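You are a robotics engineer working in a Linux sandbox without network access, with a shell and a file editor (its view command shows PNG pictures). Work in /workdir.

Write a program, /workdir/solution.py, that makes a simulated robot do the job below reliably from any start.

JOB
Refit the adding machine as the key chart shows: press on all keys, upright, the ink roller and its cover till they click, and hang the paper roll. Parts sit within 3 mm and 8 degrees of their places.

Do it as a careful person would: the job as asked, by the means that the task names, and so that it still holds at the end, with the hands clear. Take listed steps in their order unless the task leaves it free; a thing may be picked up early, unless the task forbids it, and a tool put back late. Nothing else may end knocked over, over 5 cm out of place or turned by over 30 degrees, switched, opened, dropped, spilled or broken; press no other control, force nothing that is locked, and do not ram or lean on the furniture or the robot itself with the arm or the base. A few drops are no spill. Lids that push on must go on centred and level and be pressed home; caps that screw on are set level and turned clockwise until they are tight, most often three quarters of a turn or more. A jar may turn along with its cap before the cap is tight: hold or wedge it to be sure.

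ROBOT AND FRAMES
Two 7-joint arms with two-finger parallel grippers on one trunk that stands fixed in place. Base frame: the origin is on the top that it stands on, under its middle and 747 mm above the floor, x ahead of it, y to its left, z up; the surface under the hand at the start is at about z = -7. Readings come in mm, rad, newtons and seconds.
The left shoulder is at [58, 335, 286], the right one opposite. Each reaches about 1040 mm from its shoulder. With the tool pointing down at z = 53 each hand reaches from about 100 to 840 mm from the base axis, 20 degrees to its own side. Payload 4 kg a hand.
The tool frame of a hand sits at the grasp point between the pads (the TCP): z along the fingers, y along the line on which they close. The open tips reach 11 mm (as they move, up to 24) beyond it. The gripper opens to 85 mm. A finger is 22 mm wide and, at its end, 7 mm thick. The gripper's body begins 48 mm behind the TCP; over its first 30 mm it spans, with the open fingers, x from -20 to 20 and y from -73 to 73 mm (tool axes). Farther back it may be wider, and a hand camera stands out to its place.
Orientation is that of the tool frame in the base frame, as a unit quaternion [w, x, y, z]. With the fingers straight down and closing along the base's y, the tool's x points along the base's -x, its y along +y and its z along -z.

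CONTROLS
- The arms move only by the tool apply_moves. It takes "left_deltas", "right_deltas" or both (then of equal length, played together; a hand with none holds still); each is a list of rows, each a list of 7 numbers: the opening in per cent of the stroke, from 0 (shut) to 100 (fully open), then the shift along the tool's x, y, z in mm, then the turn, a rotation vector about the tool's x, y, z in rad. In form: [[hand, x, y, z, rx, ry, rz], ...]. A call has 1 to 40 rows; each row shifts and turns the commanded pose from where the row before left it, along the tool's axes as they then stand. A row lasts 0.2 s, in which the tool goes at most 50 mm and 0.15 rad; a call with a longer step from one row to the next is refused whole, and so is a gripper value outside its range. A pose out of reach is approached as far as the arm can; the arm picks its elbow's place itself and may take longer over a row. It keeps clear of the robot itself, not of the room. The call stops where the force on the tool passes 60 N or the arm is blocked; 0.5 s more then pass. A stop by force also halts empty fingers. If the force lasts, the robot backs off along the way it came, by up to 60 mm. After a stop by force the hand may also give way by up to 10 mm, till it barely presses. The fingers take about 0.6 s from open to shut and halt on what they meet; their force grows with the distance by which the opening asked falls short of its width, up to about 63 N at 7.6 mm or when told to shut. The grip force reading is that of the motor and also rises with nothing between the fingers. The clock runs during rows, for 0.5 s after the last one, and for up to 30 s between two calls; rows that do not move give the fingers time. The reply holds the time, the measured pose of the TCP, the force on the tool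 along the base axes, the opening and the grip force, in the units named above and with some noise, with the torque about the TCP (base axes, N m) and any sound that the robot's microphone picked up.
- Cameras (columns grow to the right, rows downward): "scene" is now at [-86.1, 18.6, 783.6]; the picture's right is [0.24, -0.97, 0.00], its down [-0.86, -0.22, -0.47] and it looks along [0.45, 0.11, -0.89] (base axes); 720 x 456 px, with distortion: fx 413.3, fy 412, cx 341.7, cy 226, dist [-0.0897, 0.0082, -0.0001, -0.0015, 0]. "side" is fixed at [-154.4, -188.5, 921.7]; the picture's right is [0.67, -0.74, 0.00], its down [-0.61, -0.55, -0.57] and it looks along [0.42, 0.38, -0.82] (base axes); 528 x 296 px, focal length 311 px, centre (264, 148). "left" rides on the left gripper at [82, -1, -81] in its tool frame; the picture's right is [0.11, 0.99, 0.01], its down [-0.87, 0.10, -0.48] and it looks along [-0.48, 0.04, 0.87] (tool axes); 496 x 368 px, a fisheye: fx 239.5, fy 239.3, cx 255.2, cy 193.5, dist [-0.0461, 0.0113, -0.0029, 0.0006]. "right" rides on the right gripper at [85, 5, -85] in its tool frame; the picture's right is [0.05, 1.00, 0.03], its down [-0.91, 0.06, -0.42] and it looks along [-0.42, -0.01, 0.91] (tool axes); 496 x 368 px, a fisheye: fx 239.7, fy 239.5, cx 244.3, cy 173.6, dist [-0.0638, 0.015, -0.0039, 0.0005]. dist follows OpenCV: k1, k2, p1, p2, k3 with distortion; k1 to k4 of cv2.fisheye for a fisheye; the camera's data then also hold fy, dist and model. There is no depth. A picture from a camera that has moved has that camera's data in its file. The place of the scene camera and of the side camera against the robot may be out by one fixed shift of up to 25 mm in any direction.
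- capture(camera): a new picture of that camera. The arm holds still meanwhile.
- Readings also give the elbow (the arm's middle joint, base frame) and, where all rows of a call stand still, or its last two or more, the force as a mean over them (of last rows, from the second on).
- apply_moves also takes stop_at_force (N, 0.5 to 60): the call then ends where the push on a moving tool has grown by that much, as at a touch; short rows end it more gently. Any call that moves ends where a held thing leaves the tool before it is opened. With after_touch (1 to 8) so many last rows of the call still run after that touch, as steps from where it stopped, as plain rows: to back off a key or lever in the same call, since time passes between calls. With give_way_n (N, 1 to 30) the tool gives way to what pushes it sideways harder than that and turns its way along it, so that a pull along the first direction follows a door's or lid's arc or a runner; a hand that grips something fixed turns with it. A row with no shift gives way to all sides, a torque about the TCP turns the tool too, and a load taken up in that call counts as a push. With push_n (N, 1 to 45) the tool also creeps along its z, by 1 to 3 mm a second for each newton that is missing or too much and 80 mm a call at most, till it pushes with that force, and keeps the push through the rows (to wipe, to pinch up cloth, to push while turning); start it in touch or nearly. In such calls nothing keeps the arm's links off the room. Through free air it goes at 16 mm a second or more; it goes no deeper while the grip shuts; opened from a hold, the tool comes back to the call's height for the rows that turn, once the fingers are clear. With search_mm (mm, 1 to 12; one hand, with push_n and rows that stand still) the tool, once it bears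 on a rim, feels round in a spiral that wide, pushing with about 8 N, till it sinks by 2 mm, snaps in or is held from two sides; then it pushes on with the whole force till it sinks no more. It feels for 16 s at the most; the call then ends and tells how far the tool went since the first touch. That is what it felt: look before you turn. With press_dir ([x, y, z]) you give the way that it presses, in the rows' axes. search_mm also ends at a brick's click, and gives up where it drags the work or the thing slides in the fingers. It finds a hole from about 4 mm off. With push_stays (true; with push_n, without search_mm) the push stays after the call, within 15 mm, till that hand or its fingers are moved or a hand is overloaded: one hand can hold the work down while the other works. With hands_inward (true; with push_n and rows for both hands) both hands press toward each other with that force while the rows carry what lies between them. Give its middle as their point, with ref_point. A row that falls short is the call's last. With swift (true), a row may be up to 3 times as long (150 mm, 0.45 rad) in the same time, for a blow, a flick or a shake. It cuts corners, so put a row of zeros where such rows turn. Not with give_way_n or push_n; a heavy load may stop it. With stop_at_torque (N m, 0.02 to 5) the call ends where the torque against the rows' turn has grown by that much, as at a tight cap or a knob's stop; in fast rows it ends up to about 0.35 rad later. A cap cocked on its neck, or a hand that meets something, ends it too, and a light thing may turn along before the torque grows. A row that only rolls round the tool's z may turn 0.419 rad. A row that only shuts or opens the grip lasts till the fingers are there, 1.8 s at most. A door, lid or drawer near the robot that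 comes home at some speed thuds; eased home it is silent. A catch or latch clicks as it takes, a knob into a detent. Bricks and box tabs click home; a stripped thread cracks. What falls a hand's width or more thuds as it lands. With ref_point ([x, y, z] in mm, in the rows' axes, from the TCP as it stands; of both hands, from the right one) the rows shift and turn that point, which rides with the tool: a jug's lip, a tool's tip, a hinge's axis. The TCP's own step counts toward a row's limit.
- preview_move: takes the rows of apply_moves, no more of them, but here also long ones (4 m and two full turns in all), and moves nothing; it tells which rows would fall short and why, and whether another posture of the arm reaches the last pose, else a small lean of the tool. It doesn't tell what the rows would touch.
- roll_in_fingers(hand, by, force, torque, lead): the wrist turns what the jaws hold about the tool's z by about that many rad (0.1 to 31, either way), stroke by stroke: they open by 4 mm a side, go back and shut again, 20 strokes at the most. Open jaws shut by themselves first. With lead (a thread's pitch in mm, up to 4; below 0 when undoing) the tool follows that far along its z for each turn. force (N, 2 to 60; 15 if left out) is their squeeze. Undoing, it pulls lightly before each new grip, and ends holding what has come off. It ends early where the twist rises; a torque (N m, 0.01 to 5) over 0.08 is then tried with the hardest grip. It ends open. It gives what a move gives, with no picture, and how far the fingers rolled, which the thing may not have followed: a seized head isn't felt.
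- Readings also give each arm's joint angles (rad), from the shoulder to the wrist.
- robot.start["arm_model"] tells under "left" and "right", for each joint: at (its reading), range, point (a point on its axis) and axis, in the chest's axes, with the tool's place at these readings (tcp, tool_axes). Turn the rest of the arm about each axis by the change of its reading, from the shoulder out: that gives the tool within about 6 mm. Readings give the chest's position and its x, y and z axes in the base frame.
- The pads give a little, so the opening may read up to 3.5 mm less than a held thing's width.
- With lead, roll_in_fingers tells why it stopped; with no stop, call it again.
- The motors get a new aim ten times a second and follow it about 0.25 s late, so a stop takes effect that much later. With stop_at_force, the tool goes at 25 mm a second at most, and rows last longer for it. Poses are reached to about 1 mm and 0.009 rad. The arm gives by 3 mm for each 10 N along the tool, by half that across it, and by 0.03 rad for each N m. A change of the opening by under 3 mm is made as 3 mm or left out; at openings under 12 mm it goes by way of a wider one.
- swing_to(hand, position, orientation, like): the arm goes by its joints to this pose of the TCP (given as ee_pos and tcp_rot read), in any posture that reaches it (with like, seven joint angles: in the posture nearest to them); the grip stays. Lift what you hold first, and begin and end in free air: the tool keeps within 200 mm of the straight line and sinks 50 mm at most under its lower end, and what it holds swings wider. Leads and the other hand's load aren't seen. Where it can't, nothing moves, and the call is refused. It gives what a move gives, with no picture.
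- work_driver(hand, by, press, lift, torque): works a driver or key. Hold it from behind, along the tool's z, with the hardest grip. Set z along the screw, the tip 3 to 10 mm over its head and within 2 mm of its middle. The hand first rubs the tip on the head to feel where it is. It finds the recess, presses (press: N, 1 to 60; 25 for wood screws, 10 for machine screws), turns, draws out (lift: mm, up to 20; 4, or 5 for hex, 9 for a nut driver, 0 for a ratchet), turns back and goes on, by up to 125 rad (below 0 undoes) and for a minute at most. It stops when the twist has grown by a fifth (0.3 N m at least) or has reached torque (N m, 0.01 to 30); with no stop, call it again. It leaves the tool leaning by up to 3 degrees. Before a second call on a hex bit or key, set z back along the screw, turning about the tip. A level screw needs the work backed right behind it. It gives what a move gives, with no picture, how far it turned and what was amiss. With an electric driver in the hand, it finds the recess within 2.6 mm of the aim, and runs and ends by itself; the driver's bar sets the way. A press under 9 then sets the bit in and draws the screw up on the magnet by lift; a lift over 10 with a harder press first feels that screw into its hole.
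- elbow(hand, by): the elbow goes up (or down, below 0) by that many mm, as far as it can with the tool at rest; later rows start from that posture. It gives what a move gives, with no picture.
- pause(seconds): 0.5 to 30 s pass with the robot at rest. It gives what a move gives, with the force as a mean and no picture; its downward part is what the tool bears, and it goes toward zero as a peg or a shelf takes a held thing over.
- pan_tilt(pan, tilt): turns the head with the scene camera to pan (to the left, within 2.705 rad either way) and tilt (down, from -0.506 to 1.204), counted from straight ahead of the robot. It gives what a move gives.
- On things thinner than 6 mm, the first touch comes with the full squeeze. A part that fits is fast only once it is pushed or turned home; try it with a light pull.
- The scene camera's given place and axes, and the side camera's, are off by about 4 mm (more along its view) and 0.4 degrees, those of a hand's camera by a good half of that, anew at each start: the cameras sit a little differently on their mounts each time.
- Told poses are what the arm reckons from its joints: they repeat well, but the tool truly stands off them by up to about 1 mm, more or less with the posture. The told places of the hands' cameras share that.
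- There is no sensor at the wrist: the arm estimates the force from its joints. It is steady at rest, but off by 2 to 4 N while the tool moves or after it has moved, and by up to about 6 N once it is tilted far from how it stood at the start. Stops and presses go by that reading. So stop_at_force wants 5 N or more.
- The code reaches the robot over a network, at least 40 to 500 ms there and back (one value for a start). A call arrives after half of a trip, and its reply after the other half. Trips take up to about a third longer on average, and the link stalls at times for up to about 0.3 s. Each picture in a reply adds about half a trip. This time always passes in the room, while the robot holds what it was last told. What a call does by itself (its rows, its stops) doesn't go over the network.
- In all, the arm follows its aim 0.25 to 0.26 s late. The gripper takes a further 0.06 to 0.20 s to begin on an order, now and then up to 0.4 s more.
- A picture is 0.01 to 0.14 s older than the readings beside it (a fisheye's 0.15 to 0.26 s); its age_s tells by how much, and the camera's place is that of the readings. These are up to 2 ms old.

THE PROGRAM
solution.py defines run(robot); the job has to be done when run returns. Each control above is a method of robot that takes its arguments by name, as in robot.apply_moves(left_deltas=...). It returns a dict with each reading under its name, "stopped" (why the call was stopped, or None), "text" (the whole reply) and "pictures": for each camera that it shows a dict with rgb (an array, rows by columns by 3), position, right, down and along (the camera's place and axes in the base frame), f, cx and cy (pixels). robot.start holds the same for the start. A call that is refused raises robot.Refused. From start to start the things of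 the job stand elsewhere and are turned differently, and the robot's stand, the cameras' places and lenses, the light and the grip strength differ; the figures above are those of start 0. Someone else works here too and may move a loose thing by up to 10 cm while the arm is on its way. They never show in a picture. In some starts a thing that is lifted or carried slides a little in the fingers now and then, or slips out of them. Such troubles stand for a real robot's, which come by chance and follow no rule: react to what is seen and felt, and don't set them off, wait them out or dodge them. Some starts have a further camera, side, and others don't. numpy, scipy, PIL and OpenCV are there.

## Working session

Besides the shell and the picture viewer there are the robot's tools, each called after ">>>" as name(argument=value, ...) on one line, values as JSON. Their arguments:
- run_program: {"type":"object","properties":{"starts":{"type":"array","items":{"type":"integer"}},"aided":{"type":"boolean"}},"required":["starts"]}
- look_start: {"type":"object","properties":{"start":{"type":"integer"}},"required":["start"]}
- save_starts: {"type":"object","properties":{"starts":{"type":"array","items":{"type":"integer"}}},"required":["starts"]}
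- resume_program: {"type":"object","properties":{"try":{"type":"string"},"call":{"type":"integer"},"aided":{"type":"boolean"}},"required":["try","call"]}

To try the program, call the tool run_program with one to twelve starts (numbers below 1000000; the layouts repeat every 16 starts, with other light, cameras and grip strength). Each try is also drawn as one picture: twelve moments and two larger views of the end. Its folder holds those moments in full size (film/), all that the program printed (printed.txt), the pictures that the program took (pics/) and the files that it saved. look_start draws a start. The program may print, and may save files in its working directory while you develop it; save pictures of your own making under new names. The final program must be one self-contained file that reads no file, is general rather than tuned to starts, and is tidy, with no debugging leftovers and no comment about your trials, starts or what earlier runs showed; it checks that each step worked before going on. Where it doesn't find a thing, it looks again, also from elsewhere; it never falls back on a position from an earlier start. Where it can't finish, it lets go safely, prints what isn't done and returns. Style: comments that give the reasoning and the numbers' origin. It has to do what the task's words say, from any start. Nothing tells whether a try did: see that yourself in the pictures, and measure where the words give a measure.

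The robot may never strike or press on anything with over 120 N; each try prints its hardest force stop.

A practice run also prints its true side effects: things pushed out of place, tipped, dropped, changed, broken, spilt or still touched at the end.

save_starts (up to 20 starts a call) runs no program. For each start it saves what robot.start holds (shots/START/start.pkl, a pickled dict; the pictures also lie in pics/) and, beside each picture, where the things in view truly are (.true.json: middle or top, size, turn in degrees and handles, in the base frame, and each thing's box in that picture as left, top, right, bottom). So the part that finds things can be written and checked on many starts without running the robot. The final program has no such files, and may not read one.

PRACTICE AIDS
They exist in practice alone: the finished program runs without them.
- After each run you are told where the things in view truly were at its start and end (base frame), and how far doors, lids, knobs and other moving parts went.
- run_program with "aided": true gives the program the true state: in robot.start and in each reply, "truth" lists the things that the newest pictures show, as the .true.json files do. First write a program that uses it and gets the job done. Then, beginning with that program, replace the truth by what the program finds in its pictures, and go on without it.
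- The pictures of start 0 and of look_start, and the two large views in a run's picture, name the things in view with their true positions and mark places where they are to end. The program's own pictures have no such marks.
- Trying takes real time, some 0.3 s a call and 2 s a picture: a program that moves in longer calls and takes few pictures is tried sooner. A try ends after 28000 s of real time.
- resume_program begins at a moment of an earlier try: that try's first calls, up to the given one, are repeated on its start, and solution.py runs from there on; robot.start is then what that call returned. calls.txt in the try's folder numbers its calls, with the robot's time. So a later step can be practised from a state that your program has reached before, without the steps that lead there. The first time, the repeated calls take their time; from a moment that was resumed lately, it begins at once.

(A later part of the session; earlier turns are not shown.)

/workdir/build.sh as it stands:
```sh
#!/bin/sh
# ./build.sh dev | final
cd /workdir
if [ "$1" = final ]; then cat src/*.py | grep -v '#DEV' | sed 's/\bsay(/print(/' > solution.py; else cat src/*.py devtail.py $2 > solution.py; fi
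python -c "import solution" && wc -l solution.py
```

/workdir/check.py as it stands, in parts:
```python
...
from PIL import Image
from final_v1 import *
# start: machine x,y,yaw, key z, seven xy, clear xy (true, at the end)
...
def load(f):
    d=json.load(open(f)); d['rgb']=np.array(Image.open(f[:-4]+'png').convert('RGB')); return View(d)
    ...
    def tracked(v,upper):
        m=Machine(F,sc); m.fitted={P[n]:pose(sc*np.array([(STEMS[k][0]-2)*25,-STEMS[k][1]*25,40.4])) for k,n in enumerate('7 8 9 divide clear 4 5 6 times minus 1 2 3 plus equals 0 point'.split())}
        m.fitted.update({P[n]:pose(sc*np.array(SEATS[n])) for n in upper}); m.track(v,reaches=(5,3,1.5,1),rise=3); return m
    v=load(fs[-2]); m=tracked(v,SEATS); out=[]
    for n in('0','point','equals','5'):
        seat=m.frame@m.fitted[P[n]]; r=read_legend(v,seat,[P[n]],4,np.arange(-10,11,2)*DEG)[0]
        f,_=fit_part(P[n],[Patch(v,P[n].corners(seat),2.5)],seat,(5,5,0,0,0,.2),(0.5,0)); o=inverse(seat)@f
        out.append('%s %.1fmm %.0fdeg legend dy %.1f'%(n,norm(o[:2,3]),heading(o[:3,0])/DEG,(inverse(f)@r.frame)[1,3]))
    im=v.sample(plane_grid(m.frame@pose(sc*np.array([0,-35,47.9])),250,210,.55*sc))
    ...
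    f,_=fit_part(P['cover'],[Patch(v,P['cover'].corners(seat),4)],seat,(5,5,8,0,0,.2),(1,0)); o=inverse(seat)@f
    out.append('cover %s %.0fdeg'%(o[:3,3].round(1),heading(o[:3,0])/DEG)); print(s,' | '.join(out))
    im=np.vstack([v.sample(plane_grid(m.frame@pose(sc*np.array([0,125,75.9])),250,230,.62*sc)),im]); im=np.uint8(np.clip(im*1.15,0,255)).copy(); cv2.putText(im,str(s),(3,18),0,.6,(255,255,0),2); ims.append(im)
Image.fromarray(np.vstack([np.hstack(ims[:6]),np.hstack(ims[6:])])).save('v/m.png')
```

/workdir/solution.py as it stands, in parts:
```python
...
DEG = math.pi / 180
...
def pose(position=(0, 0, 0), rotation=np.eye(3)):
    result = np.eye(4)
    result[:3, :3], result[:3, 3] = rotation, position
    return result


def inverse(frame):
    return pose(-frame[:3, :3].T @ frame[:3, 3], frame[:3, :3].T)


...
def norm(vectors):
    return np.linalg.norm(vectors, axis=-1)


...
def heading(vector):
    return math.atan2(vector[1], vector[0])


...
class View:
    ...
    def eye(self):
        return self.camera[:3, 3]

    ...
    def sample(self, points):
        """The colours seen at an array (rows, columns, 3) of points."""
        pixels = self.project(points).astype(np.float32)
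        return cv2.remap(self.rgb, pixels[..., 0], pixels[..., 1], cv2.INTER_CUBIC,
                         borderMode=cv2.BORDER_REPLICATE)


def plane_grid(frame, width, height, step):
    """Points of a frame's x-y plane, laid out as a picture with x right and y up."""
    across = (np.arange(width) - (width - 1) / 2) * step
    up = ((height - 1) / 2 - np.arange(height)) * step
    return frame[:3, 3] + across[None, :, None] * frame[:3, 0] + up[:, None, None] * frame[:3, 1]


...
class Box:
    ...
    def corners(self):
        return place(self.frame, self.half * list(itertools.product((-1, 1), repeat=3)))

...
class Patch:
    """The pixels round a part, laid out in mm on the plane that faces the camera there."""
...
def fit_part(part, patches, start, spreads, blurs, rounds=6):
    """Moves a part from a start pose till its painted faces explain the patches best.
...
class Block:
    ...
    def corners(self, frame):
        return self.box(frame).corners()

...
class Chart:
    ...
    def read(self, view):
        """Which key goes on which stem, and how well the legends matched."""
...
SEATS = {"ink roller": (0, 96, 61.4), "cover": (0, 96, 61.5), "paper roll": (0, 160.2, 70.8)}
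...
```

```bash
tail -11 /tmp/bash_jobs.1000/2dced85d706f/stdout | cut -c1-130; cd /workdir; ./build.sh final; python unused.py; cp solution.py final_v2.py
```

```text
024_start210 23 19 [('3', 0.75, 258, 470), ('1', 0.68, 521, -159), ('paper', 0.56, 508, -274), ('plus', 0.45, 374, -587)]
024_start204 20 19 [('point', 0.49, 475, 259)]
024_start203 22 19 [('point', 0.76, 390, 506), ('paper', 0.53, 470, -473), ('point', 0.45, 505, 287)]
018_start124 21 19 [('point', 0.47, 473, 258), ('point', 0.43, 496, 237)]
018_start125 24 20 [('6', 0.68, 145, -598), ('minus', 0.59, 333, -618), ('point', 0.49, 504, -184), ('cover', 0.41, 313, -586)]
018_start126 26 20 [('7', 0.77, 458, -209), ('6', 0.68, 275, -375), ('6', 0.67, 293, -380), ('9', 0.6, 245, -402)]
018_start127 21 20 [('paper', 0.5, 313, -561)]
018_start133 22 20 [('7', 0.62, 494, -193), ('point', 0.39, 490, 223)]
018_start135 22 20 [('7', 0.68, 519, -139), ('point', 0.41, 524, 236)]
018_start137 22 20 [('paper', 0.46, 410, -346), ('point', 0.41, 476, 317)]
018_start138 23 20 [('paper', 0.49, 541, 335), ('divid', 0.4, -79, 463), ('cover', 0.33, -51, 539)]
2431 solution.py
attrs never read set()
undefined set()
```

>>> run_program(starts=[212,213,214,215,216,217,218,219,220,221,222,223])

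```text
start 212: the program ran to its end; ended at 1875 s after 1250 calls; force stops 0; side effects: none; picture: runs/025_start212/film.png
truly, at the start (base frame, mm): adding machine middle [315.0, 102.0, 42.0], turned -74.0 degrees; paper roll middle [411.0, -204.0, 32.0], turned 85.0 degrees; seven keycap middle [216.0, 477.0, 15.0], turned -172.0 degrees; eight keycap middle [141.0, 310.0, 7.0], turned -150.0 degrees; nine keycap middle [165.0, 423.0, 7.0], turned -146.0 degrees; divide keycap middle [292.0, 298.0, 15.0], turned 28.0 degrees; clear keycap middle [184.0, 371.0, 7.0], turned -85.0 degrees; four keycap middle [432.0, 394.0, 15.0], turned -50.0 degrees; five keycap middle [170.0, -323.0, 7.0], turned -169.0 degrees; six keycap middle [262.0, 430.0, 15.0], turned -139.0 degrees; times keycap middle [284.0, -234.0, 16.0], turned 59.0 degrees; minus keycap middle [180.0, -213.0, 7.0], turned 150.0 degrees; one keycap middle [314.0, 441.0, 15.0], turned -120.0 degrees; two keycap middle [240.0, 293.0, 15.0], turned -138.0 degrees; three keycap middle [419.0, 327.0, 15.0], turned -100.0 degrees; plus keycap middle [355.0, 307.0, 15.0], turned -97.0 degrees
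truly, at the end (base frame, mm): adding machine middle [315.0, 102.0, 42.0], turned -74.0 degrees; paper roll middle [435.0, 136.0, 72.0], turned -74.0 degrees; seven keycap middle [263.0, 141.0, 40.0], turned -74.0 degrees; eight keycap middle [270.0, 116.0, 40.0], turned -75.0 degrees; nine keycap middle [277.0, 92.0, 40.0], turned -74.0 degrees; divide keycap middle [284.0, 67.0, 40.0], turned -75.0 degrees; clear keycap middle [291.0, 42.0, 40.0], turned -74.0 degrees; four keycap middle [238.0, 134.0, 40.0], turned -74.0 degrees; five keycap middle [245.0, 109.0, 40.0], turned -74.0 degrees; six keycap middle [252.0, 85.0, 40.0], turned -74.0 degrees; times keycap middle [259.0, 60.0, 40.0], turned -74.0 degrees; minus keycap middle [266.0, 35.0, 40.0], turned -74.0 degrees; one keycap middle [213.0, 127.0, 40.0], turned -75.0 degrees; two keycap middle [220.0, 102.0, 40.0], turned -74.0 degrees; three keycap middle [227.0, 78.0, 40.0], turned -75.0 degrees; plus keycap middle [222.0, 49.0, 40.0], turned -74.0 degrees
One look was left out: the right hand finds no place to look from.
All parts are fitted.

start 213: the program ran to its end; ended at 2156 s after 1451 calls; force stops 0; side effects: none; picture: runs/025_start213/film.png
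truly, at the start (base frame, mm): adding machine middle [311.0, 122.0, 39.0], turned -89.0 degrees; paper roll middle [412.0, -205.0, 30.0], turned -90.0 degrees; seven keycap middle [287.0, 388.0, 13.0], turned 176.0 degrees; eight keycap middle [105.0, 398.0, 5.0], turned 167.0 degrees; nine keycap middle [284.0, 437.0, 13.0], turned -139.0 degrees; divide keycap middle [286.0, -227.0, 13.0], turned -83.0 degrees; clear keycap middle [418.0, 427.0, 13.0], turned -19.0 degrees; four keycap middle [204.0, 456.0, 13.0], turned 141.0 degrees; five keycap middle [229.0, 373.0, 13.0], turned -67.0 degrees; six keycap middle [117.0, 273.0, 5.0], turned 2.0 degrees; times keycap middle [332.0, 423.0, 13.0], turned 93.0 degrees; minus keycap middle [289.0, 336.0, 13.0], turned 8.0 degrees; one keycap middle [234.0, 425.0, 13.0], turned -126.0 degrees; two keycap middle [151.0, -251.0, 5.0], turned -2.0 degrees; three keycap middle [249.0, -263.0, 13.0], turned 83.0 degrees; plus keycap middle [214.0, -159.0, 13.0], turned 66.0 degrees
truly, at the end (base frame, mm): adding machine middle [311.0, 122.0, 39.0], turned -89.0 degrees; paper roll middle [435.0, 123.0, 69.0], turned 91.0 degrees; seven keycap middle [271.0, 172.0, 38.0], turned -89.0 degrees; eight keycap middle [271.0, 147.0, 38.0], turned -89.0 degrees; nine keycap middle [271.0, 121.0, 38.0], turned -89.0 degrees; divide keycap middle [272.0, 96.0, 38.0], turned -89.0 degrees; clear keycap middle [272.0, 70.0, 38.0], turned -89.0 degrees; four keycap middle [245.0, 172.0, 38.0], turned -89.0 degrees; five keycap middle [245.0, 147.0, 38.0], turned -90.0 degrees; six keycap middle [246.0, 121.0, 38.0], turned -89.0 degrees; times keycap middle [246.0, 96.0, 38.0], turned -89.0 degrees; minus keycap middle [246.0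, 70.0, 38.0], turned -89.0 degrees; one keycap middle [220.0, 172.0, 38.0], turned -89.0 degrees; two keycap middle [220.0, 146.0, 38.0], turned -91.0 degrees; three keycap middle [220.0, 121.0, 38.0], turned -90.0 degrees; plus keycap middle [208.0, 95.0, 38.0], turned -90.0 degrees
One look was left out: the right hand finds no place to look from.
Setback: the point has been moved.
Setback: the cover slid in the fingers.
Setback: the paper roll slid in the fingers.
Setback: the right hand met something on its way.
All parts are fitted.

start 214: the program ran to its end; ended at 2408 s after 1285 calls; force stops 0; side effects: none; picture: runs/025_start214/film.png
truly, at the start (base frame, mm): adding machine middle [332.0, 93.0, 34.0], turned -91.0 degrees; paper roll middle [430.0, -182.0, 24.0], turned 85.0 degrees; seven keycap middle [406.0, 267.0, 1.0], turned -178.0 degrees; eight keycap middle [158.0, 322.0, 1.0], turned 149.0 degrees; nine keycap middle [201.0, 291.0, 1.0], turned 149.0 degrees; divide keycap middle [195.0, 410.0, 1.0], turned 127.0 degrees; clear keycap middle [236.0, 266.0, 4.0], turned 86.0 degrees; four keycap middle [184.0, 366.0, 1.0], turned -88.0 degrees; five keycap middle [169.0, -184.0, 1.0], turned -143.0 degrees; six keycap middle [336.0, -159.0, 9.0], turned 148.0 degrees; times keycap middle [268.0, -294.0, 9.0], turned -128.0 degrees; minus keycap middle [337.0, 381.0, 9.0], turned -69.0 degrees; one keycap middle [164.0, 274.0, 1.0], turned 94.0 degrees; two keycap middle [310.0, 416.0, 9.0], turned -140.0 degrees; three keycap middle [445.0, 384.0, 9.0], turned -144.0 degrees; plus keycap middle [361.0, -232.0, 9.0], turned -20.0 degrees
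truly, at the end (base frame, mm): adding machine middle [331.0, 93.0, 34.0], turned -91.0 degrees; paper roll middle [450.0, 92.0, 62.0], turned -91.0 degrees; seven keycap middle [295.0, 143.0, 32.0], turned -91.0 degrees; eight keycap middle [294.0, 118.0, 32.0], turned -91.0 degrees; nine keycap middle [294.0, 94.0, 32.0], turned -91.0 degrees; divide keycap middle [294.0, 70.0, 32.0], turned -91.0 degrees; clear keycap middle [293.0, 45.0, 32.0], turned -90.0 degrees; four keycap middle [270.0, 143.0, 32.0], turned -91.0 degrees; five keycap middle [270.0, 119.0, 32.0], turned -91.0 degrees; six keycap middle [270.0, 94.0, 32.0], turned -92.0 degrees; times keycap middle [269.0, 70.0, 32.0], turned -91.0 degrees; minus keycap middle [269.0, 46.0, 32.0], turned -91.0 degrees; one keycap middle [246.0, 143.0, 32.0], turned -91.0 degrees; two keycap middle [246.0, 119.0, 32.0], turned -91.0 degrees; three keycap middle [245.0, 95.0, 32.0], turned -91.0 degrees; plus keycap middle [233.0, 70.0, 32.0], turned -91.0 degrees
One look was left out: the right hand finds no place to look from.
Setback: the 8 has been moved.
All parts are fitted.

start 215: the program ran to its end; ended at 2265 s after 1515 calls; force stops 0; side effects: none; picture: runs/025_start215/film.png
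truly, at the start (base frame, mm): adding machine middle [337.0, 155.0, 33.0], turned -96.0 degrees; paper roll middle [425.0, -193.0, 24.0], turned 91.0 degrees; seven keycap middle [291.0, 363.0, 7.0], turned -50.0 degrees; eight keycap middle [403.0, 308.0, 7.0], turned -107.0 degrees; nine keycap middle [215.0, 280.0, -1.0], turned -31.0 degrees; divide keycap middle [312.0, 306.0, 7.0], turned 13.0 degrees; clear keycap middle [140.0, 376.0, -1.0], turned 131.0 degrees; four keycap middle [165.0, 286.0, -1.0], turned 133.0 degrees; five keycap middle [190.0, -197.0, -1.0], turned 27.0 degrees; six keycap middle [322.0, 416.0, 7.0], turned 57.0 degrees; times keycap middle [192.0, 345.0, -1.0], turned -64.0 degrees; minus keycap middle [238.0, -260.0, 7.0], turned -29.0 degrees; one keycap middle [238.0, 406.0, 7.0], turned -35.0 degrees; two keycap middle [181.0, -255.0, -1.0], turned 71.0 degrees; three keycap middle [323.0, 495.0, -1.0], turned -125.0 degrees; plus keycap middle [314.0, -314.0, 7.0], turned 168.0 degrees
truly, at the end (base frame, mm): adding machine middle [337.0, 155.0, 33.0], turned -96.0 degrees; paper roll middle [462.0, 141.0, 63.0], turned -97.0 degrees; seven keycap middle [303.0, 210.0, 32.0], turned -96.0 degrees; eight keycap middle [300.0, 185.0, 32.0], turned -96.0 degrees; nine keycap middle [297.0, 159.0, 32.0], turned -97.0 degrees; divide keycap middle [294.0, 133.0, 32.0], turned -96.0 degrees; clear keycap middle [291.0, 108.0, 32.0], turned -97.0 degrees; four keycap middle [277.0, 213.0, 32.0], turned -97.0 degrees; five keycap middle [274.0, 187.0, 32.0], turned -95.0 degrees; six keycap middle [271.0, 162.0, 32.0], turned -97.0 degrees; times keycap middle [269.0, 136.0, 32.0], turned -97.0 degrees; minus keycap middle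 [266.0, 110.0, 32.0], turned -95.0 degrees; one keycap middle [251.0, 216.0, 32.0], turned -101.0 degrees; two keycap middle [249.0, 190.0, 32.0], turned -96.0 degrees; three keycap middle [246.0, 165.0, 32.0], turned -97.0 degrees; plus keycap middle [230.0, 140.0, 32.0], turned -92.0 degrees
One look was left out: the right hand finds no place to look from.
Setback: the 2 has been moved.
Setback: the 2 has been moved.
Setback: the 2 has been moved.
Setback: the ink roller did not go onto its seat.
Setback: the cover did not show clearly.
All parts are fitted.

start 216: the program ran to its end; ended at 2073 s after 1270 calls; force stops 0; side effects: none; picture: runs/025_start216/film.png
truly, at the start (base frame, mm): adding machine middle [332.0, 45.0, 41.0], turned -112.0 degrees; paper roll middle [362.0, -332.0, 31.0], turned 77.0 degrees; seven keycap middle [172.0, -281.0, 14.0], turned 157.0 degrees; eight keycap middle [165.0, -358.0, 14.0], turned 14.0 degrees; nine keycap middle [383.0, 342.0, 14.0], turned -139.0 degrees; divide keycap middle [185.0, 223.0, 6.0], turned 43.0 degrees; clear keycap middle [235.0, 404.0, 6.0], turned 87.0 degrees; four keycap middle [421.0, 201.0, 14.0], turned -81.0 degrees; five keycap middle [342.0, 372.0, 14.0], turned -30.0 degrees; six keycap middle [371.0, 245.0, 14.0], turned 59.0 degrees; times keycap middle [265.0, 290.0, 6.0], turned 50.0 degrees; minus keycap middle [327.0, 328.0, 14.0], turned -144.0 degrees; one keycap middle [194.0, 269.0, 6.0], turned 135.0 degrees; two keycap middle [125.0, -246.0, 6.0], turned -137.0 degrees; three keycap middle [446.0, 351.0, 14.0], turned -52.0 degrees; plus keycap middle [488.0, 246.0, 14.0], turned -138.0 degrees
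truly, at the end (base frame, mm): adding machine middle [332.0, 45.0, 41.0], turned -112.0 degrees; paper roll middle [453.0, -2.0, 72.0], turned -112.0 degrees; seven keycap middle [314.0, 110.0, 40.0], turned -112.0 degrees; eight keycap middle [304.0, 85.0, 40.0], turned -112.0 degrees; nine keycap middle [294.0, 61.0, 40.0], turned -112.0 degrees; divide keycap middle [284.0, 36.0, 40.0], turned -111.0 degrees; clear keycap middle [275.0, 11.0, 40.0], turned -112.0 degrees; four keycap middle [289.0, 120.0, 40.0], turned -112.0 degrees; five keycap middle [279.0, 95.0, 40.0], turned -113.0 degrees; six keycap middle [270.0, 70.0, 40.0], turned -112.0 degrees; times keycap middle [260.0, 46.0, 40.0], turned -112.0 degrees; minus keycap middle [250.0, 21.0, 40.0], turned -112.0 degrees; one keycap middle [265.0, 129.0, 40.0], turned -112.0 degrees; two keycap middle [255.0, 105.0, 40.0], turned -112.0 degrees; three keycap middle [245.0, 80.0, 40.0], turned -111.0 degrees; plus keycap middle [223.0, 60.0, 40.0], turned -112.0 degrees
Setback: the plus has been moved.
All parts are fitted.

start 217: the program ran to its end; ended at 1974 s after 1319 calls; force stops 0; side effects: none; picture: runs/025_start217/film.png
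truly, at the start (base frame, mm): adding machine middle [261.0, 178.0, 33.0], turned -17.0 degrees; paper roll middle [428.0, -104.0, 24.0], turned 89.0 degrees; seven keycap middle [349.0, 459.0, 7.0], turned -18.0 degrees; eight keycap middle [309.0, 472.0, 7.0], turned 63.0 degrees; nine keycap middle [252.0, 466.0, 7.0], turned 175.0 degrees; divide keycap middle [199.0, 387.0, 0.0], turned -144.0 degrees; clear keycap middle [138.0, 400.0, 0.0], turned 16.0 degrees; four keycap middle [123.0, 520.0, 0.0], turned 104.0 degrees; five keycap middle [178.0, -182.0, 0.0], turned -135.0 degrees; six keycap middle [279.0, 389.0, 7.0], turned -57.0 degrees; times keycap middle [176.0, 493.0, 0.0], turned -178.0 degrees; minus keycap middle [180.0, -138.0, 0.0], turned -36.0 degrees; one keycap middle [134.0, 360.0, 0.0], turned 26.0 degrees; two keycap middle [222.0, -172.0, 3.0], turned 107.0 degrees; three keycap middle [429.0, 372.0, 7.0], turned 106.0 degrees; plus keycap middle [326.0, -62.0, 8.0], turned -149.0 degrees
truly, at the end (base frame, mm): adding machine middle [261.0, 178.0, 33.0], turned -17.0 degrees; paper roll middle [297.0, 293.0, 62.0], turned -17.0 degrees; seven keycap middle [202.0, 155.0, 32.0], turned -17.0 degrees; eight keycap middle [226.0, 148.0, 32.0], turned -17.0 degrees; nine keycap middle [250.0, 141.0, 32.0], turned -17.0 degrees; divide keycap middle [273.0, 134.0, 32.0], turned -17.0 degrees; clear keycap middle [297.0, 126.0, 32.0], turned -17.0 degrees; four keycap middle [195.0, 132.0, 32.0], turned -17.0 degrees; five keycap middle [218.0, 124.0, 32.0], turned -17.0 degrees; six keycap middle [242.0, 117.0, 32.0], turned -17.0 degrees; times keycap middle [266.0, 110.0, 32.0], turned -17.0 degrees; minus keycap middle [290.0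, 103.0, 32.0], turned -17.0 degrees; one keycap middle [187.0, 108.0, 32.0], turned -18.0 degrees; two keycap middle [211.0, 101.0, 32.0], turned -17.0 degrees; three keycap middle [235.0, 93.0, 32.0], turned -17.0 degrees; plus keycap middle [255.0, 74.0, 32.0], turned -17.0 degrees
Setback: the clear has been moved.
Setback: the 5 has been moved.
All parts are fitted.

start 218: the program ran to its end; ended at 1931 s after 1158 calls; force stops 0; side effects: none; picture: runs/025_start218/film.png
truly, at the start (base frame, mm): adding machine middle [429.0, 154.0, 33.0], turned -180.0 degrees; paper roll middle [454.0, -126.0, 24.0], turned 85.0 degrees; seven keycap middle [396.0, 365.0, 9.0], turned -179.0 degrees; eight keycap middle [200.0, 539.0, 1.0], turned -41.0 degrees; nine keycap middle [247.0, 473.0, 9.0], turned 90.0 degrees; divide keycap middle [159.0, 330.0, 1.0], turned 165.0 degrees; clear keycap middle [188.0, 489.0, 1.0], turned 122.0 degrees; four keycap middle [407.0, 433.0, 9.0], turned 164.0 degrees; five keycap middle [289.0, -225.0, 9.0], turned 154.0 degrees; six keycap middle [256.0, 370.0, 9.0], turned 4.0 degrees; times keycap middle [191.0, 396.0, 1.0], turned 112.0 degrees; minus keycap middle [315.0, 433.0, 9.0], turned 10.0 degrees; one keycap middle [321.0, -155.0, 9.0], turned 102.0 degrees; two keycap middle [192.0, -163.0, 1.0], turned 109.0 degrees; three keycap middle [289.0, 513.0, 9.0], turned 78.0 degrees; plus keycap middle [330.0, -59.0, 9.0], turned -27.0 degrees
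truly, at the end (base frame, mm): adding machine middle [429.0, 154.0, 33.0], turned -180.0 degrees; paper roll middle [431.0, 39.0, 60.0], turned -179.0 degrees; seven keycap middle [476.0, 191.0, 31.0], turned -180.0 degrees; eight keycap middle [453.0, 191.0, 31.0], turned -180.0 degrees; nine keycap middle [429.0, 191.0, 31.0], turned -180.0 degrees; divide keycap middle [405.0, 191.0, 31.0], turned -180.0 degrees; clear keycap middle [381.0, 190.0, 31.0], turned -180.0 degrees; four keycap middle [476.0, 215.0, 31.0], turned -180.0 degrees; five keycap middle [452.0, 215.0, 31.0], turned -180.0 degrees; six keycap middle [429.0, 215.0, 31.0], turned 180.0 degrees; times keycap middle [405.0, 214.0, 31.0], turned -179.0 degrees; minus keycap middle [381.0, 214.0, 31.0], turned 180.0 degrees; one keycap middle [476.0, 239.0, 31.0], turned -177.0 degrees; two keycap middle [452.0, 238.0, 31.0], turned -180.0 degrees; three keycap middle [429.0, 238.0, 31.0], turned -179.0 degrees; plus keycap middle [405.0, 250.0, 31.0], turned -179.0 degrees
Setback: the point is not where it was seen.
Setback: the divide has been moved.
All parts are fitted.

start 219: the program ran to its end; ended at 2194 s after 1442 calls; force stops 0; side effects: none; picture: runs/025_start219/film.png
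truly, at the start (base frame, mm): adding machine middle [339.0, 136.0, 33.0], turned -80.0 degrees; paper roll middle [409.0, -180.0, 24.0], turned 92.0 degrees; seven keycap middle [254.0, 478.0, 7.0], turned -2.0 degrees; eight keycap middle [275.0, -188.0, 7.0], turned -172.0 degrees; nine keycap middle [331.0, 360.0, 7.0], turned -42.0 degrees; divide keycap middle [154.0, 386.0, -1.0], turned 124.0 degrees; clear keycap middle [198.0, 433.0, -1.0], turned -67.0 degrees; four keycap middle [105.0, 428.0, -1.0], turned 83.0 degrees; five keycap middle [178.0, -243.0, -1.0], turned 123.0 degrees; six keycap middle [199.0, 473.0, -1.0], turned -97.0 degrees; times keycap middle [141.0, 295.0, -1.0], turned -58.0 degrees; minus keycap middle [172.0, -172.0, -1.0], turned 98.0 degrees; one keycap middle [184.0, 325.0, -1.0], turned -90.0 degrees; two keycap middle [292.0, 289.0, 7.0], turned 152.0 degrees; three keycap middle [421.0, 443.0, 7.0], turned -76.0 degrees; plus keycap middle [222.0, -149.0, 7.0], turned 71.0 degrees
truly, at the end (base frame, mm): adding machine middle [339.0, 136.0, 33.0], turned -80.0 degrees; paper roll middle [461.0, 157.0, 63.0], turned -80.0 degrees; seven keycap middle [292.0, 179.0, 32.0], turned -80.0 degrees; eight keycap middle [296.0, 154.0, 32.0], turned -80.0 degrees; nine keycap middle [300.0, 129.0, 32.0], turned -81.0 degrees; divide keycap middle [305.0, 104.0, 32.0], turned -80.0 degrees; clear keycap middle [309.0, 79.0, 32.0], turned -80.0 degrees; four keycap middle [267.0, 175.0, 32.0], turned -80.0 degrees; five keycap middle [271.0, 150.0, 32.0], turned -80.0 degrees; six keycap middle [275.0, 125.0, 32.0], turned -80.0 degrees; times keycap middle [280.0, 100.0, 32.0], turned -80.0 degrees; minus keycap middle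 [284.0, 75.0, 32.0], turned -80.0 degrees; one keycap middle [242.0, 170.0, 32.0], turned -80.0 degrees; two keycap middle [246.0, 145.0, 32.0], turned -80.0 degrees; three keycap middle [250.0, 120.0, 32.0], turned -80.0 degrees; plus keycap middle [242.0, 93.0, 32.0], turned -80.0 degrees
Setback: the times slipped out.
Setback: the 3 is not where it was seen.
One look was left out: the right hand finds no place to look from.
All parts are fitted.

start 220: the program ran to its end; ended at 2218 s after 1445 calls; force stops 0; side effects: none; picture: runs/025_start220/film.png
truly, at the start (base frame, mm): adding machine middle [300.0, 67.0, 30.0], turned 62.0 degrees; paper roll middle [352.0, -199.0, 22.0], turned 84.0 degrees; seven keycap middle [420.0, 455.0, 7.0], turned 161.0 degrees; eight keycap middle [279.0, 306.0, 7.0], turned 9.0 degrees; nine keycap middle [228.0, 358.0, 7.0], turned -143.0 degrees; divide keycap middle [137.0, 393.0, -1.0], turned -88.0 degrees; clear keycap middle [254.0, -157.0, 7.0], turned -68.0 degrees; four keycap middle [326.0, 422.0, 7.0], turned -100.0 degrees; five keycap middle [149.0, -188.0, -1.0], turned -31.0 degrees; six keycap middle [408.0, 318.0, 7.0], turned 15.0 degrees; times keycap middle [159.0, 482.0, -1.0], turned 47.0 degrees; minus keycap middle [224.0, 287.0, 7.0], turned 87.0 degrees; one keycap middle [205.0, 485.0, -1.0], turned 125.0 degrees; two keycap middle [147.0, -243.0, -1.0], turned 84.0 degrees; three keycap middle [267.0, 379.0, 7.0], turned -145.0 degrees; plus keycap middle [262.0, -117.0, -1.0], turned 83.0 degrees
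truly, at the end (base frame, mm): adding machine middle [300.0, 67.0, 30.0], turned 62.0 degrees; paper roll middle [200.0, 120.0, 57.0], turned 62.0 degrees; seven keycap middle [310.0, 9.0, 29.0], turned 62.0 degrees; eight keycap middle [321.0, 30.0, 29.0], turned 62.0 degrees; nine keycap middle [332.0, 50.0, 29.0], turned 62.0 degrees; divide keycap middle [343.0, 71.0, 29.0], turned 62.0 degrees; clear keycap middle [354.0, 91.0, 29.0], turned 63.0 degrees; four keycap middle [331.0, -2.0, 29.0], turned 62.0 degrees; five keycap middle [342.0, 19.0, 29.0], turned 62.0 degrees; six keycap middle [353.0, 39.0, 29.0], turned 62.0 degrees; times keycap middle [363.0, 60.0, 29.0], turned 61.0 degrees; minus keycap middle [374.0, 81.0, 29.0], turned 62.0 degrees; one keycap middle [351.0, -13.0, 29.0], turned 61.0 degrees; two keycap middle [362.0, 8.0, 29.0], turned 62.0 degrees; three keycap middle [373.0, 29.0, 29.0], turned 61.0 degrees; plus keycap middle [394.0, 44.0, 29.0], turned 65.0 degrees
Setback: the 9 is not where it was seen.
Setback: the 6 is not where it was seen.
Setback: there is no room yet to grip the point.
Setback: there is no room yet to grip the ink roller.
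All parts are fitted.

start 221: the program ran to its end; ended at 2239 s after 1493 calls; force stops 0; side effects: none; picture: runs/025_start221/film.png
truly, at the start (base frame, mm): adding machine middle [335.0, 70.0, 35.0], turned -95.0 degrees; paper roll middle [400.0, -254.0, 25.0], turned 84.0 degrees; seven keycap middle [356.0, 281.0, 9.0], turned -98.0 degrees; eight keycap middle [227.0, 400.0, 1.0], turned -147.0 degrees; nine keycap middle [245.0, 265.0, 7.0], turned -38.0 degrees; divide keycap middle [353.0, 224.0, 9.0], turned 3.0 degrees; clear keycap middle [471.0, 313.0, 9.0], turned -28.0 degrees; four keycap middle [322.0, 401.0, 9.0], turned -44.0 degrees; five keycap middle [288.0, -302.0, 9.0], turned 134.0 degrees; six keycap middle [307.0, 243.0, 9.0], turned -78.0 degrees; times keycap middle [240.0, 208.0, 5.0], turned -145.0 degrees; minus keycap middle [188.0, -305.0, 1.0], turned 91.0 degrees; one keycap middle [149.0, 231.0, 1.0], turned 105.0 degrees; two keycap middle [146.0, -323.0, 1.0], turned -35.0 degrees; three keycap middle [311.0, 288.0, 9.0], turned -70.0 degrees; plus keycap middle [212.0, -204.0, 9.0], turned -59.0 degrees
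truly, at the end (base frame, mm): adding machine middle [335.0, 70.0, 35.0], turned -95.0 degrees; paper roll middle [457.0, 60.0, 64.0], turned -96.0 degrees; seven keycap middle [301.0, 124.0, 33.0], turned -95.0 degrees; eight keycap middle [299.0, 99.0, 33.0], turned -96.0 degrees; nine keycap middle [297.0, 74.0, 33.0], turned -98.0 degrees; divide keycap middle [294.0, 49.0, 33.0], turned -96.0 degrees; clear keycap middle [292.0, 24.0, 33.0], turned -96.0 degrees; four keycap middle [276.0, 126.0, 33.0], turned -96.0 degrees; five keycap middle [274.0, 101.0, 33.0], turned -95.0 degrees; six keycap middle [272.0, 76.0, 33.0], turned -96.0 degrees; times keycap middle [269.0, 51.0, 33.0], turned -95.0 degrees; minus keycap middle [267.0, 26.0, 33.0], turned -95.0 degrees; one keycap middle [251.0, 128.0, 33.0], turned -95.0 degrees; two keycap middle [249.0, 103.0, 33.0], turned -97.0 degrees; three keycap middle [247.0, 78.0, 33.0], turned -95.0 degrees; plus keycap middle [232.0, 55.0, 33.0], turned -96.0 degrees
Setback: stopped in row 8 (left hand): the held thing left the tool; the commanded pose is now the measured one.
Setback: the 9 is not where it was seen.
Setback: stopped in row 7 (right hand): the held thing left the tool; the commanded pose is now the measured one.
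Setback: stopped in row 8 (right hand): the held thing left the tool; the commanded pose is now the measured one.
Setback: the 9 is not where it was seen.
Setback: the 9 is not where it was seen.
Setback: the 9 is not where it was seen.
Setback: the 9 is not where it was seen.
Setback: the 4 is not where it was seen.
Setback: the 9 is not where it was seen.
Setback: the 9 is not where it was seen.
Setback: the 9 is not where it was seen.
Setback: the 9 is not where it was seen.
Setback: the 5 is not where it was seen.
All parts are fitted.

start 222: the program ran to its end; ended at 2270 s after 1228 calls; force stops 0; side effects: none; picture: runs/025_start222/film.png
truly, at the start (base frame, mm): adding machine middle [334.0, 55.0, 35.0], turned -100.0 degrees; paper roll middle [371.0, -257.0, 26.0], turned 90.0 degrees; seven keycap middle [320.0, 318.0, 11.0], turned -92.0 degrees; eight keycap middle [172.0, 267.0, 3.0], turned 156.0 degrees; nine keycap middle [290.0, 200.0, 11.0], turned -16.0 degrees; divide keycap middle [250.0, 316.0, 11.0], turned -41.0 degrees; clear keycap middle [271.0, 267.0, 11.0], turned 125.0 degrees; four keycap middle [293.0, 386.0, 11.0], turned -103.0 degrees; five keycap middle [150.0, -366.0, 3.0], turned 169.0 degrees; six keycap middle [414.0, 310.0, 11.0], turned -155.0 degrees; times keycap middle [156.0, 348.0, 3.0], turned -176.0 degrees; minus keycap middle [161.0, -260.0, 3.0], turned -12.0 degrees; one keycap middle [361.0, 291.0, 11.0], turned 143.0 degrees; two keycap middle [244.0, 380.0, 11.0], turned 51.0 degrees; three keycap middle [263.0, -321.0, 11.0], turned -25.0 degrees; plus keycap middle [221.0, -216.0, 11.0], turned -87.0 degrees
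truly, at the end (base frame, mm): adding machine middle [334.0, 55.0, 35.0], turned -100.0 degrees; paper roll middle [451.0, 34.0, 64.0], turned -100.0 degrees; seven keycap middle [305.0, 109.0, 34.0], turned -98.0 degrees; eight keycap middle [301.0, 85.0, 34.0], turned -100.0 degrees; nine keycap middle [297.0, 61.0, 34.0], turned -100.0 degrees; divide keycap middle [293.0, 37.0, 34.0], turned -100.0 degrees; clear keycap middle [289.0, 13.0, 34.0], turned -100.0 degrees; four keycap middle [281.0, 113.0, 34.0], turned -100.0 degrees; five keycap middle [277.0, 89.0, 34.0], turned -98.0 degrees; six keycap middle [273.0, 65.0, 34.0], turned -100.0 degrees; times keycap middle [269.0, 41.0, 34.0], turned -101.0 degrees; minus keycap middle [265.0, 17.0, 34.0], turned -99.0 degrees; one keycap middle [257.0, 117.0, 34.0], turned -100.0 degrees; two keycap middle [253.0, 93.0, 34.0], turned -100.0 degrees; three keycap middle [249.0, 69.0, 34.0], turned -100.0 degrees; plus keycap middle [233.0, 47.0, 34.0], turned -100.0 degrees
Setback: there is no room yet to grip the 5.
All parts are fitted.

start 223: the program ran to its end; ended at 1551 s after 1077 calls; force stops 0; side effects: none; picture: runs/025_start223/film.png
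truly, at the start (base frame, mm): adding machine middle [356.0, 70.0, 36.0], turned -98.0 degrees; paper roll middle [427.0, -244.0, 26.0], turned 86.0 degrees; seven keycap middle [240.0, -275.0, 10.0], turned -79.0 degrees; eight keycap middle [268.0, 381.0, 1.0], turned -28.0 degrees; nine keycap middle [485.0, 200.0, 9.0], turned -27.0 degrees; divide keycap middle [170.0, 251.0, 1.0], turned 172.0 degrees; clear keycap middle [387.0, 373.0, 9.0], turned -81.0 degrees; four keycap middle [506.0, 372.0, 9.0], turned -24.0 degrees; five keycap middle [332.0, 218.0, 9.0], turned 69.0 degrees; six keycap middle [193.0, 296.0, 1.0], turned -75.0 degrees; times keycap middle [350.0, 347.0, 9.0], turned 35.0 degrees; minus keycap middle [324.0, -267.0, 10.0], turned 8.0 degrees; one keycap middle [325.0, 390.0, 9.0], turned 72.0 degrees; two keycap middle [165.0, -352.0, 1.0], turned -113.0 degrees; three keycap middle [419.0, 400.0, 9.0], turned -150.0 degrees; plus keycap middle [272.0, -173.0, 10.0], turned -1.0 degrees
truly, at the end (base frame, mm): adding machine middle [356.0, 70.0, 36.0], turned -98.0 degrees; paper roll middle [482.0, 53.0, 66.0], turned -98.0 degrees; seven keycap middle [323.0, 126.0, 35.0], turned -97.0 degrees; eight keycap middle [320.0, 101.0, 35.0], turned -98.0 degrees; nine keycap middle [316.0, 75.0, 35.0], turned -98.0 degrees; divide keycap middle [313.0, 49.0, 35.0], turned -97.0 degrees; clear keycap middle [309.0, 24.0, 35.0], turned -98.0 degrees; four keycap middle [298.0, 130.0, 35.0], turned -98.0 degrees; five keycap middle [294.0, 104.0, 35.0], turned -98.0 degrees; six keycap middle [291.0, 78.0, 35.0], turned -97.0 degrees; times keycap middle [287.0, 53.0, 35.0], turned -98.0 degrees; minus keycap middle [284.0, 27.0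, 35.0], turned -98.0 degrees; one keycap middle [272.0, 133.0, 35.0], turned -97.0 degrees; two keycap middle [268.0, 108.0, 35.0], turned -99.0 degrees; three keycap middle [265.0, 82.0, 35.0], turned -99.0 degrees; plus keycap middle [249.0, 58.0, 35.0], turned -98.0 degrees
All parts are fitted.
```

```bash
cd /workdir
python - <<'EOF'
import re
s=open('check.py').read()
s=re.sub(r'T=\{.*?\}\n','''T={212:(315,102,-74,40,263,141,291,42),213:(311,122,-89,38,271,172,272,70),214:(331,93,-91,32,295,143,293,45),215:(337,155,-96.5,32,303,210,291,108),
216:(332,45,-112,40,314,110,275,11),217:(261,178,-17,32,202,155,297,126),218:(429,154,180,31,476,191,381,190),219:(339,136,-80,32,292,179,309,79),
220:(300,67,62,29,310,9,354,91),221:(335,70,-95,33,301,124,292,24),222:(334,55,-100,34,305,109,289,13),223:(356,70,-98,35,323,126,309,24)}
''',s,count=1,flags=re.S).replace('023_','025_').replace('final_v1','final_v2')
s=s.replace("in('0','point','equals','5')","in('0','point','equals')").replace("out.append('%s %.1fmm %.0fdeg legend dy %.1f'%(n,norm(o[:2,3]),heading(o[:3,0])/DEG,(inverse(f)@r.frame)[1,3]))","out.append('%s %.1fmm %.0fdeg'%(n,norm(o[:2,3]),heading(o[:3,0])/DEG))")
s=s.replace("; print(s,' | '.join(out))","""
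    p=P['ink roller']; S=pose(sc*np.array(SEATS['ink roller'])); C=[]
    for g in fs[-70:]:
        w=load(g); sp=(F@S)[:3,3]
        if not (norm((w.eye-sp)[:2])<75 and 175<w.eye[2]-sp[2]<300): continue
        px=w.sample(plane_grid(F@S@p.top,9,5,2.5*sc)).reshape(-1,3)+4; C.append((np.mean((px[:,2]>1.25*px[:,1])&(px[:,0]>1.05*px[:,1])),len(C),w))
    w=max(C)[2]; mr=tracked(w,['ink roller']); seat=mr.frame@S
    r,_=fit_part(p,[Patch(w,p.corners(seat),3)],seat,(5,5,0,0,0,.2),(1,0)); o=inverse(seat)@r
    out.append('roller %.1fmm %.0fdeg'%(norm(o[:2,3]),heading(o[:3,0])/DEG)); print(s,' | '.join(out))
    im=np.vstack([w.sample(plane_grid(seat@p.top,250,70,.62*sc)),im])""")
s=s.replace("save('v/m.png')","resize((1200,816)).save('v/m.png')")
open('check3.py','w').write(s)
EOF
python check3.py; cmp solution.py runs/025_start212/solution.py && echo same
```

```text
212 0 0.2mm 0deg | point 0.0mm 0deg | equals 0.6mm -1deg | cover [-0.   0.2  0.7] -0deg | roller 0.2mm -1deg
213 0 0.6mm -0deg | point 0.4mm -0deg | equals 0.3mm -0deg | cover [0.3 0.3 0.4] -0deg | roller 0.4mm -0deg
214 0 0.3mm -0deg | point 0.1mm -1deg | equals 0.6mm 0deg | cover [-0.2  0.2  1.6] -0deg | roller 0.2mm -0deg
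215 0 0.2mm -3deg | point 0.1mm -1deg | equals 0.6mm -0deg | cover [ 0.3 -0.2 -0.8] -1deg | roller 0.6mm -1deg
216 0 0.7mm -1deg | point 0.5mm 4deg | equals 0.4mm -2deg | cover [ 0.2  0.  -0.1] -0deg | roller 0.3mm -1deg
217 0 0.5mm -1deg | point 0.2mm 1deg | equals 0.2mm -0deg | cover [-0.4 -0.2  0.4] -0deg | roller 0.6mm 0deg
218 0 0.1mm 0deg | point 0.1mm -1deg | equals 0.6mm -0deg | cover [-0.1  0.1  0.8] -0deg | roller 0.2mm -0deg
219 0 0.6mm -0deg | point 0.4mm 0deg | equals 0.2mm 0deg | cover [ 0.1 -0.1 -0.2] -0deg | roller 0.4mm 0deg
220 0 0.2mm -1deg | point 0.3mm -5deg | equals 0.6mm -1deg | cover [-0.   0.3  0.5] -0deg | roller 0.7mm -1deg
221 0 0.2mm -1deg | point 0.1mm -0deg | equals 0.5mm -1deg | cover [-0.   0.3  0.4] 0deg | roller 0.5mm -1deg
222 0 0.4mm 1deg | point 0.3mm -0deg | equals 0.2mm 0deg | cover [0.2 0.2 0. ] -0deg | roller 0.4mm 0deg
223 0 1.0mm -0deg | point 0.7mm -1deg | equals 0.4mm -0deg | cover [ 0.3 -0.2  0.3] -0deg | roller 0.2mm -1deg
same
```

View /workdir/v/m.png

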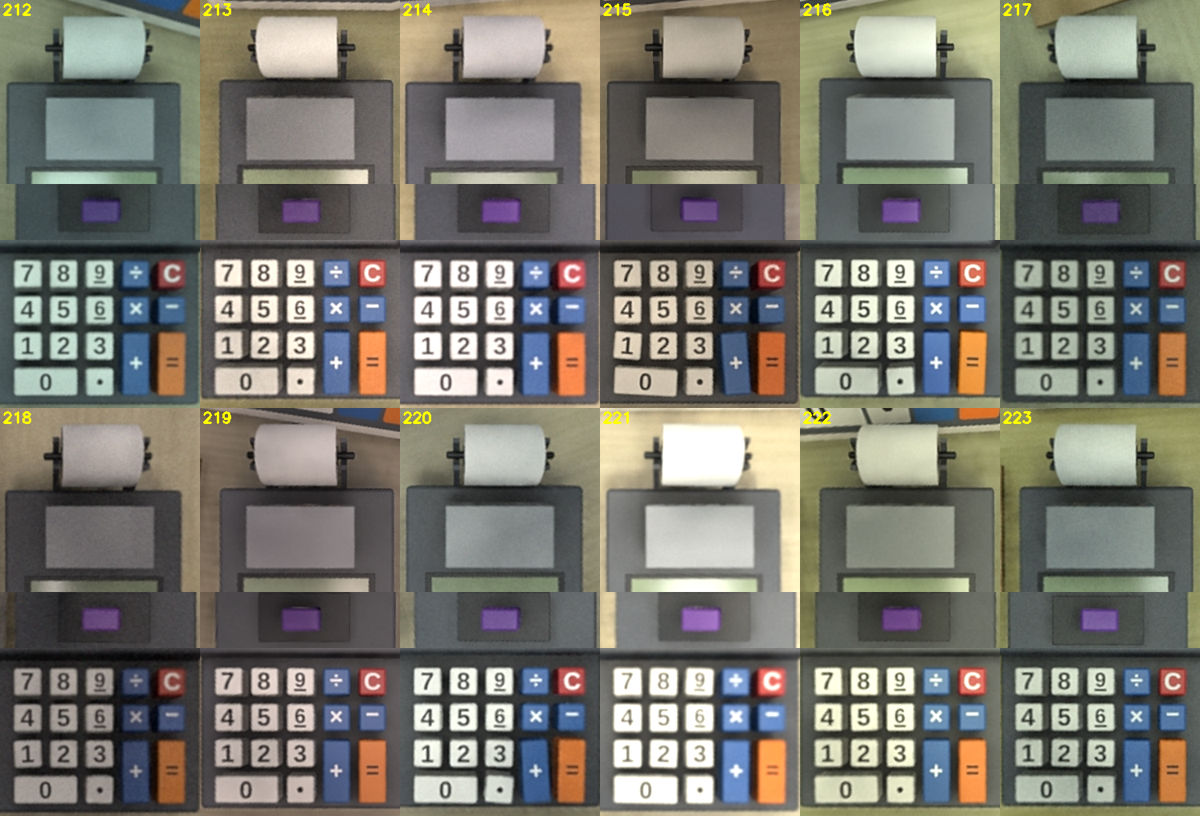

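```bash
cd /workdir && cmp solution.py final_v2.py && echo same && python -m py_compile solution.py && echo compiles && wc -l solution.py && grep -nE "open\(|imread|imwrite|pickle|np\.load|np\.save|truth|\.json" solution.py; grep -niE "#.*(start [0-9]|trial|earlier run|debug)" solution.py; sed -n 1,45p solution.py; ls -d */ | head -40
```

```text
same
compiles
2431 solution.py
"""Refits an adding machine as its key chart shows: the keys, the ink roller, its cover and the paper roll.

1. The head's camera finds the machine and reads from the chart which key goes on which stem.
2. Each hand's camera is calibrated on its own fingers and on the machine, and maps its half of the desk.
3. Each part is measured from close by, and gripped where the hand has room. If it lies on its side, or
   cannot be held the way that its seat needs, it is set down on a clear spot and gripped anew.
4. It is brought over its seat by sight, lowered by touch, and pressed with the shut fingertips till it clicks.
5. The fitted parts are looked over. Whatever has slipped, been moved or is not seated is sought and fitted again.
"""
import collections
import contextlib
import copy
import functools
import itertools
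import math

import cv2
import numpy as np
from numpy.lib.stride_tricks import sliding_window_view
from scipy.ndimage import gaussian_filter, gaussian_filter1d, label, map_coordinates
from scipy.optimize import linear_sum_assignment
from scipy.spatial.transform import Rotation

# ----------------------------------------------------------------------------
# Geometry. Lengths are in mm, angles in rad, poses are 4 x 4 matrices.
# ----------------------------------------------------------------------------
X, Y, Z = np.eye(3)
DEG = math.pi / 180
FINGERS_DOWN = np.diag([1.0, -1.0, -1.0])   # tool axes: camera toward +x, fingers down


def turn(vector):
    return cv2.Rodrigues(np.asarray(vector, float))[0]


def turn_of(matrix):
    return Rotation.from_matrix(matrix).as_rotvec()


def pose(position=(0, 0, 0), rotation=np.eye(3)):
    result = np.eye(4)
    result[:3, :3], result[:3, 3] = rotation, position
    return result


__pycache__/
pics/
runs/
shots/
src/
src_bak019/
src_bak023/
src_old1/
src_old2/
src_old3/
start0/
v/
```

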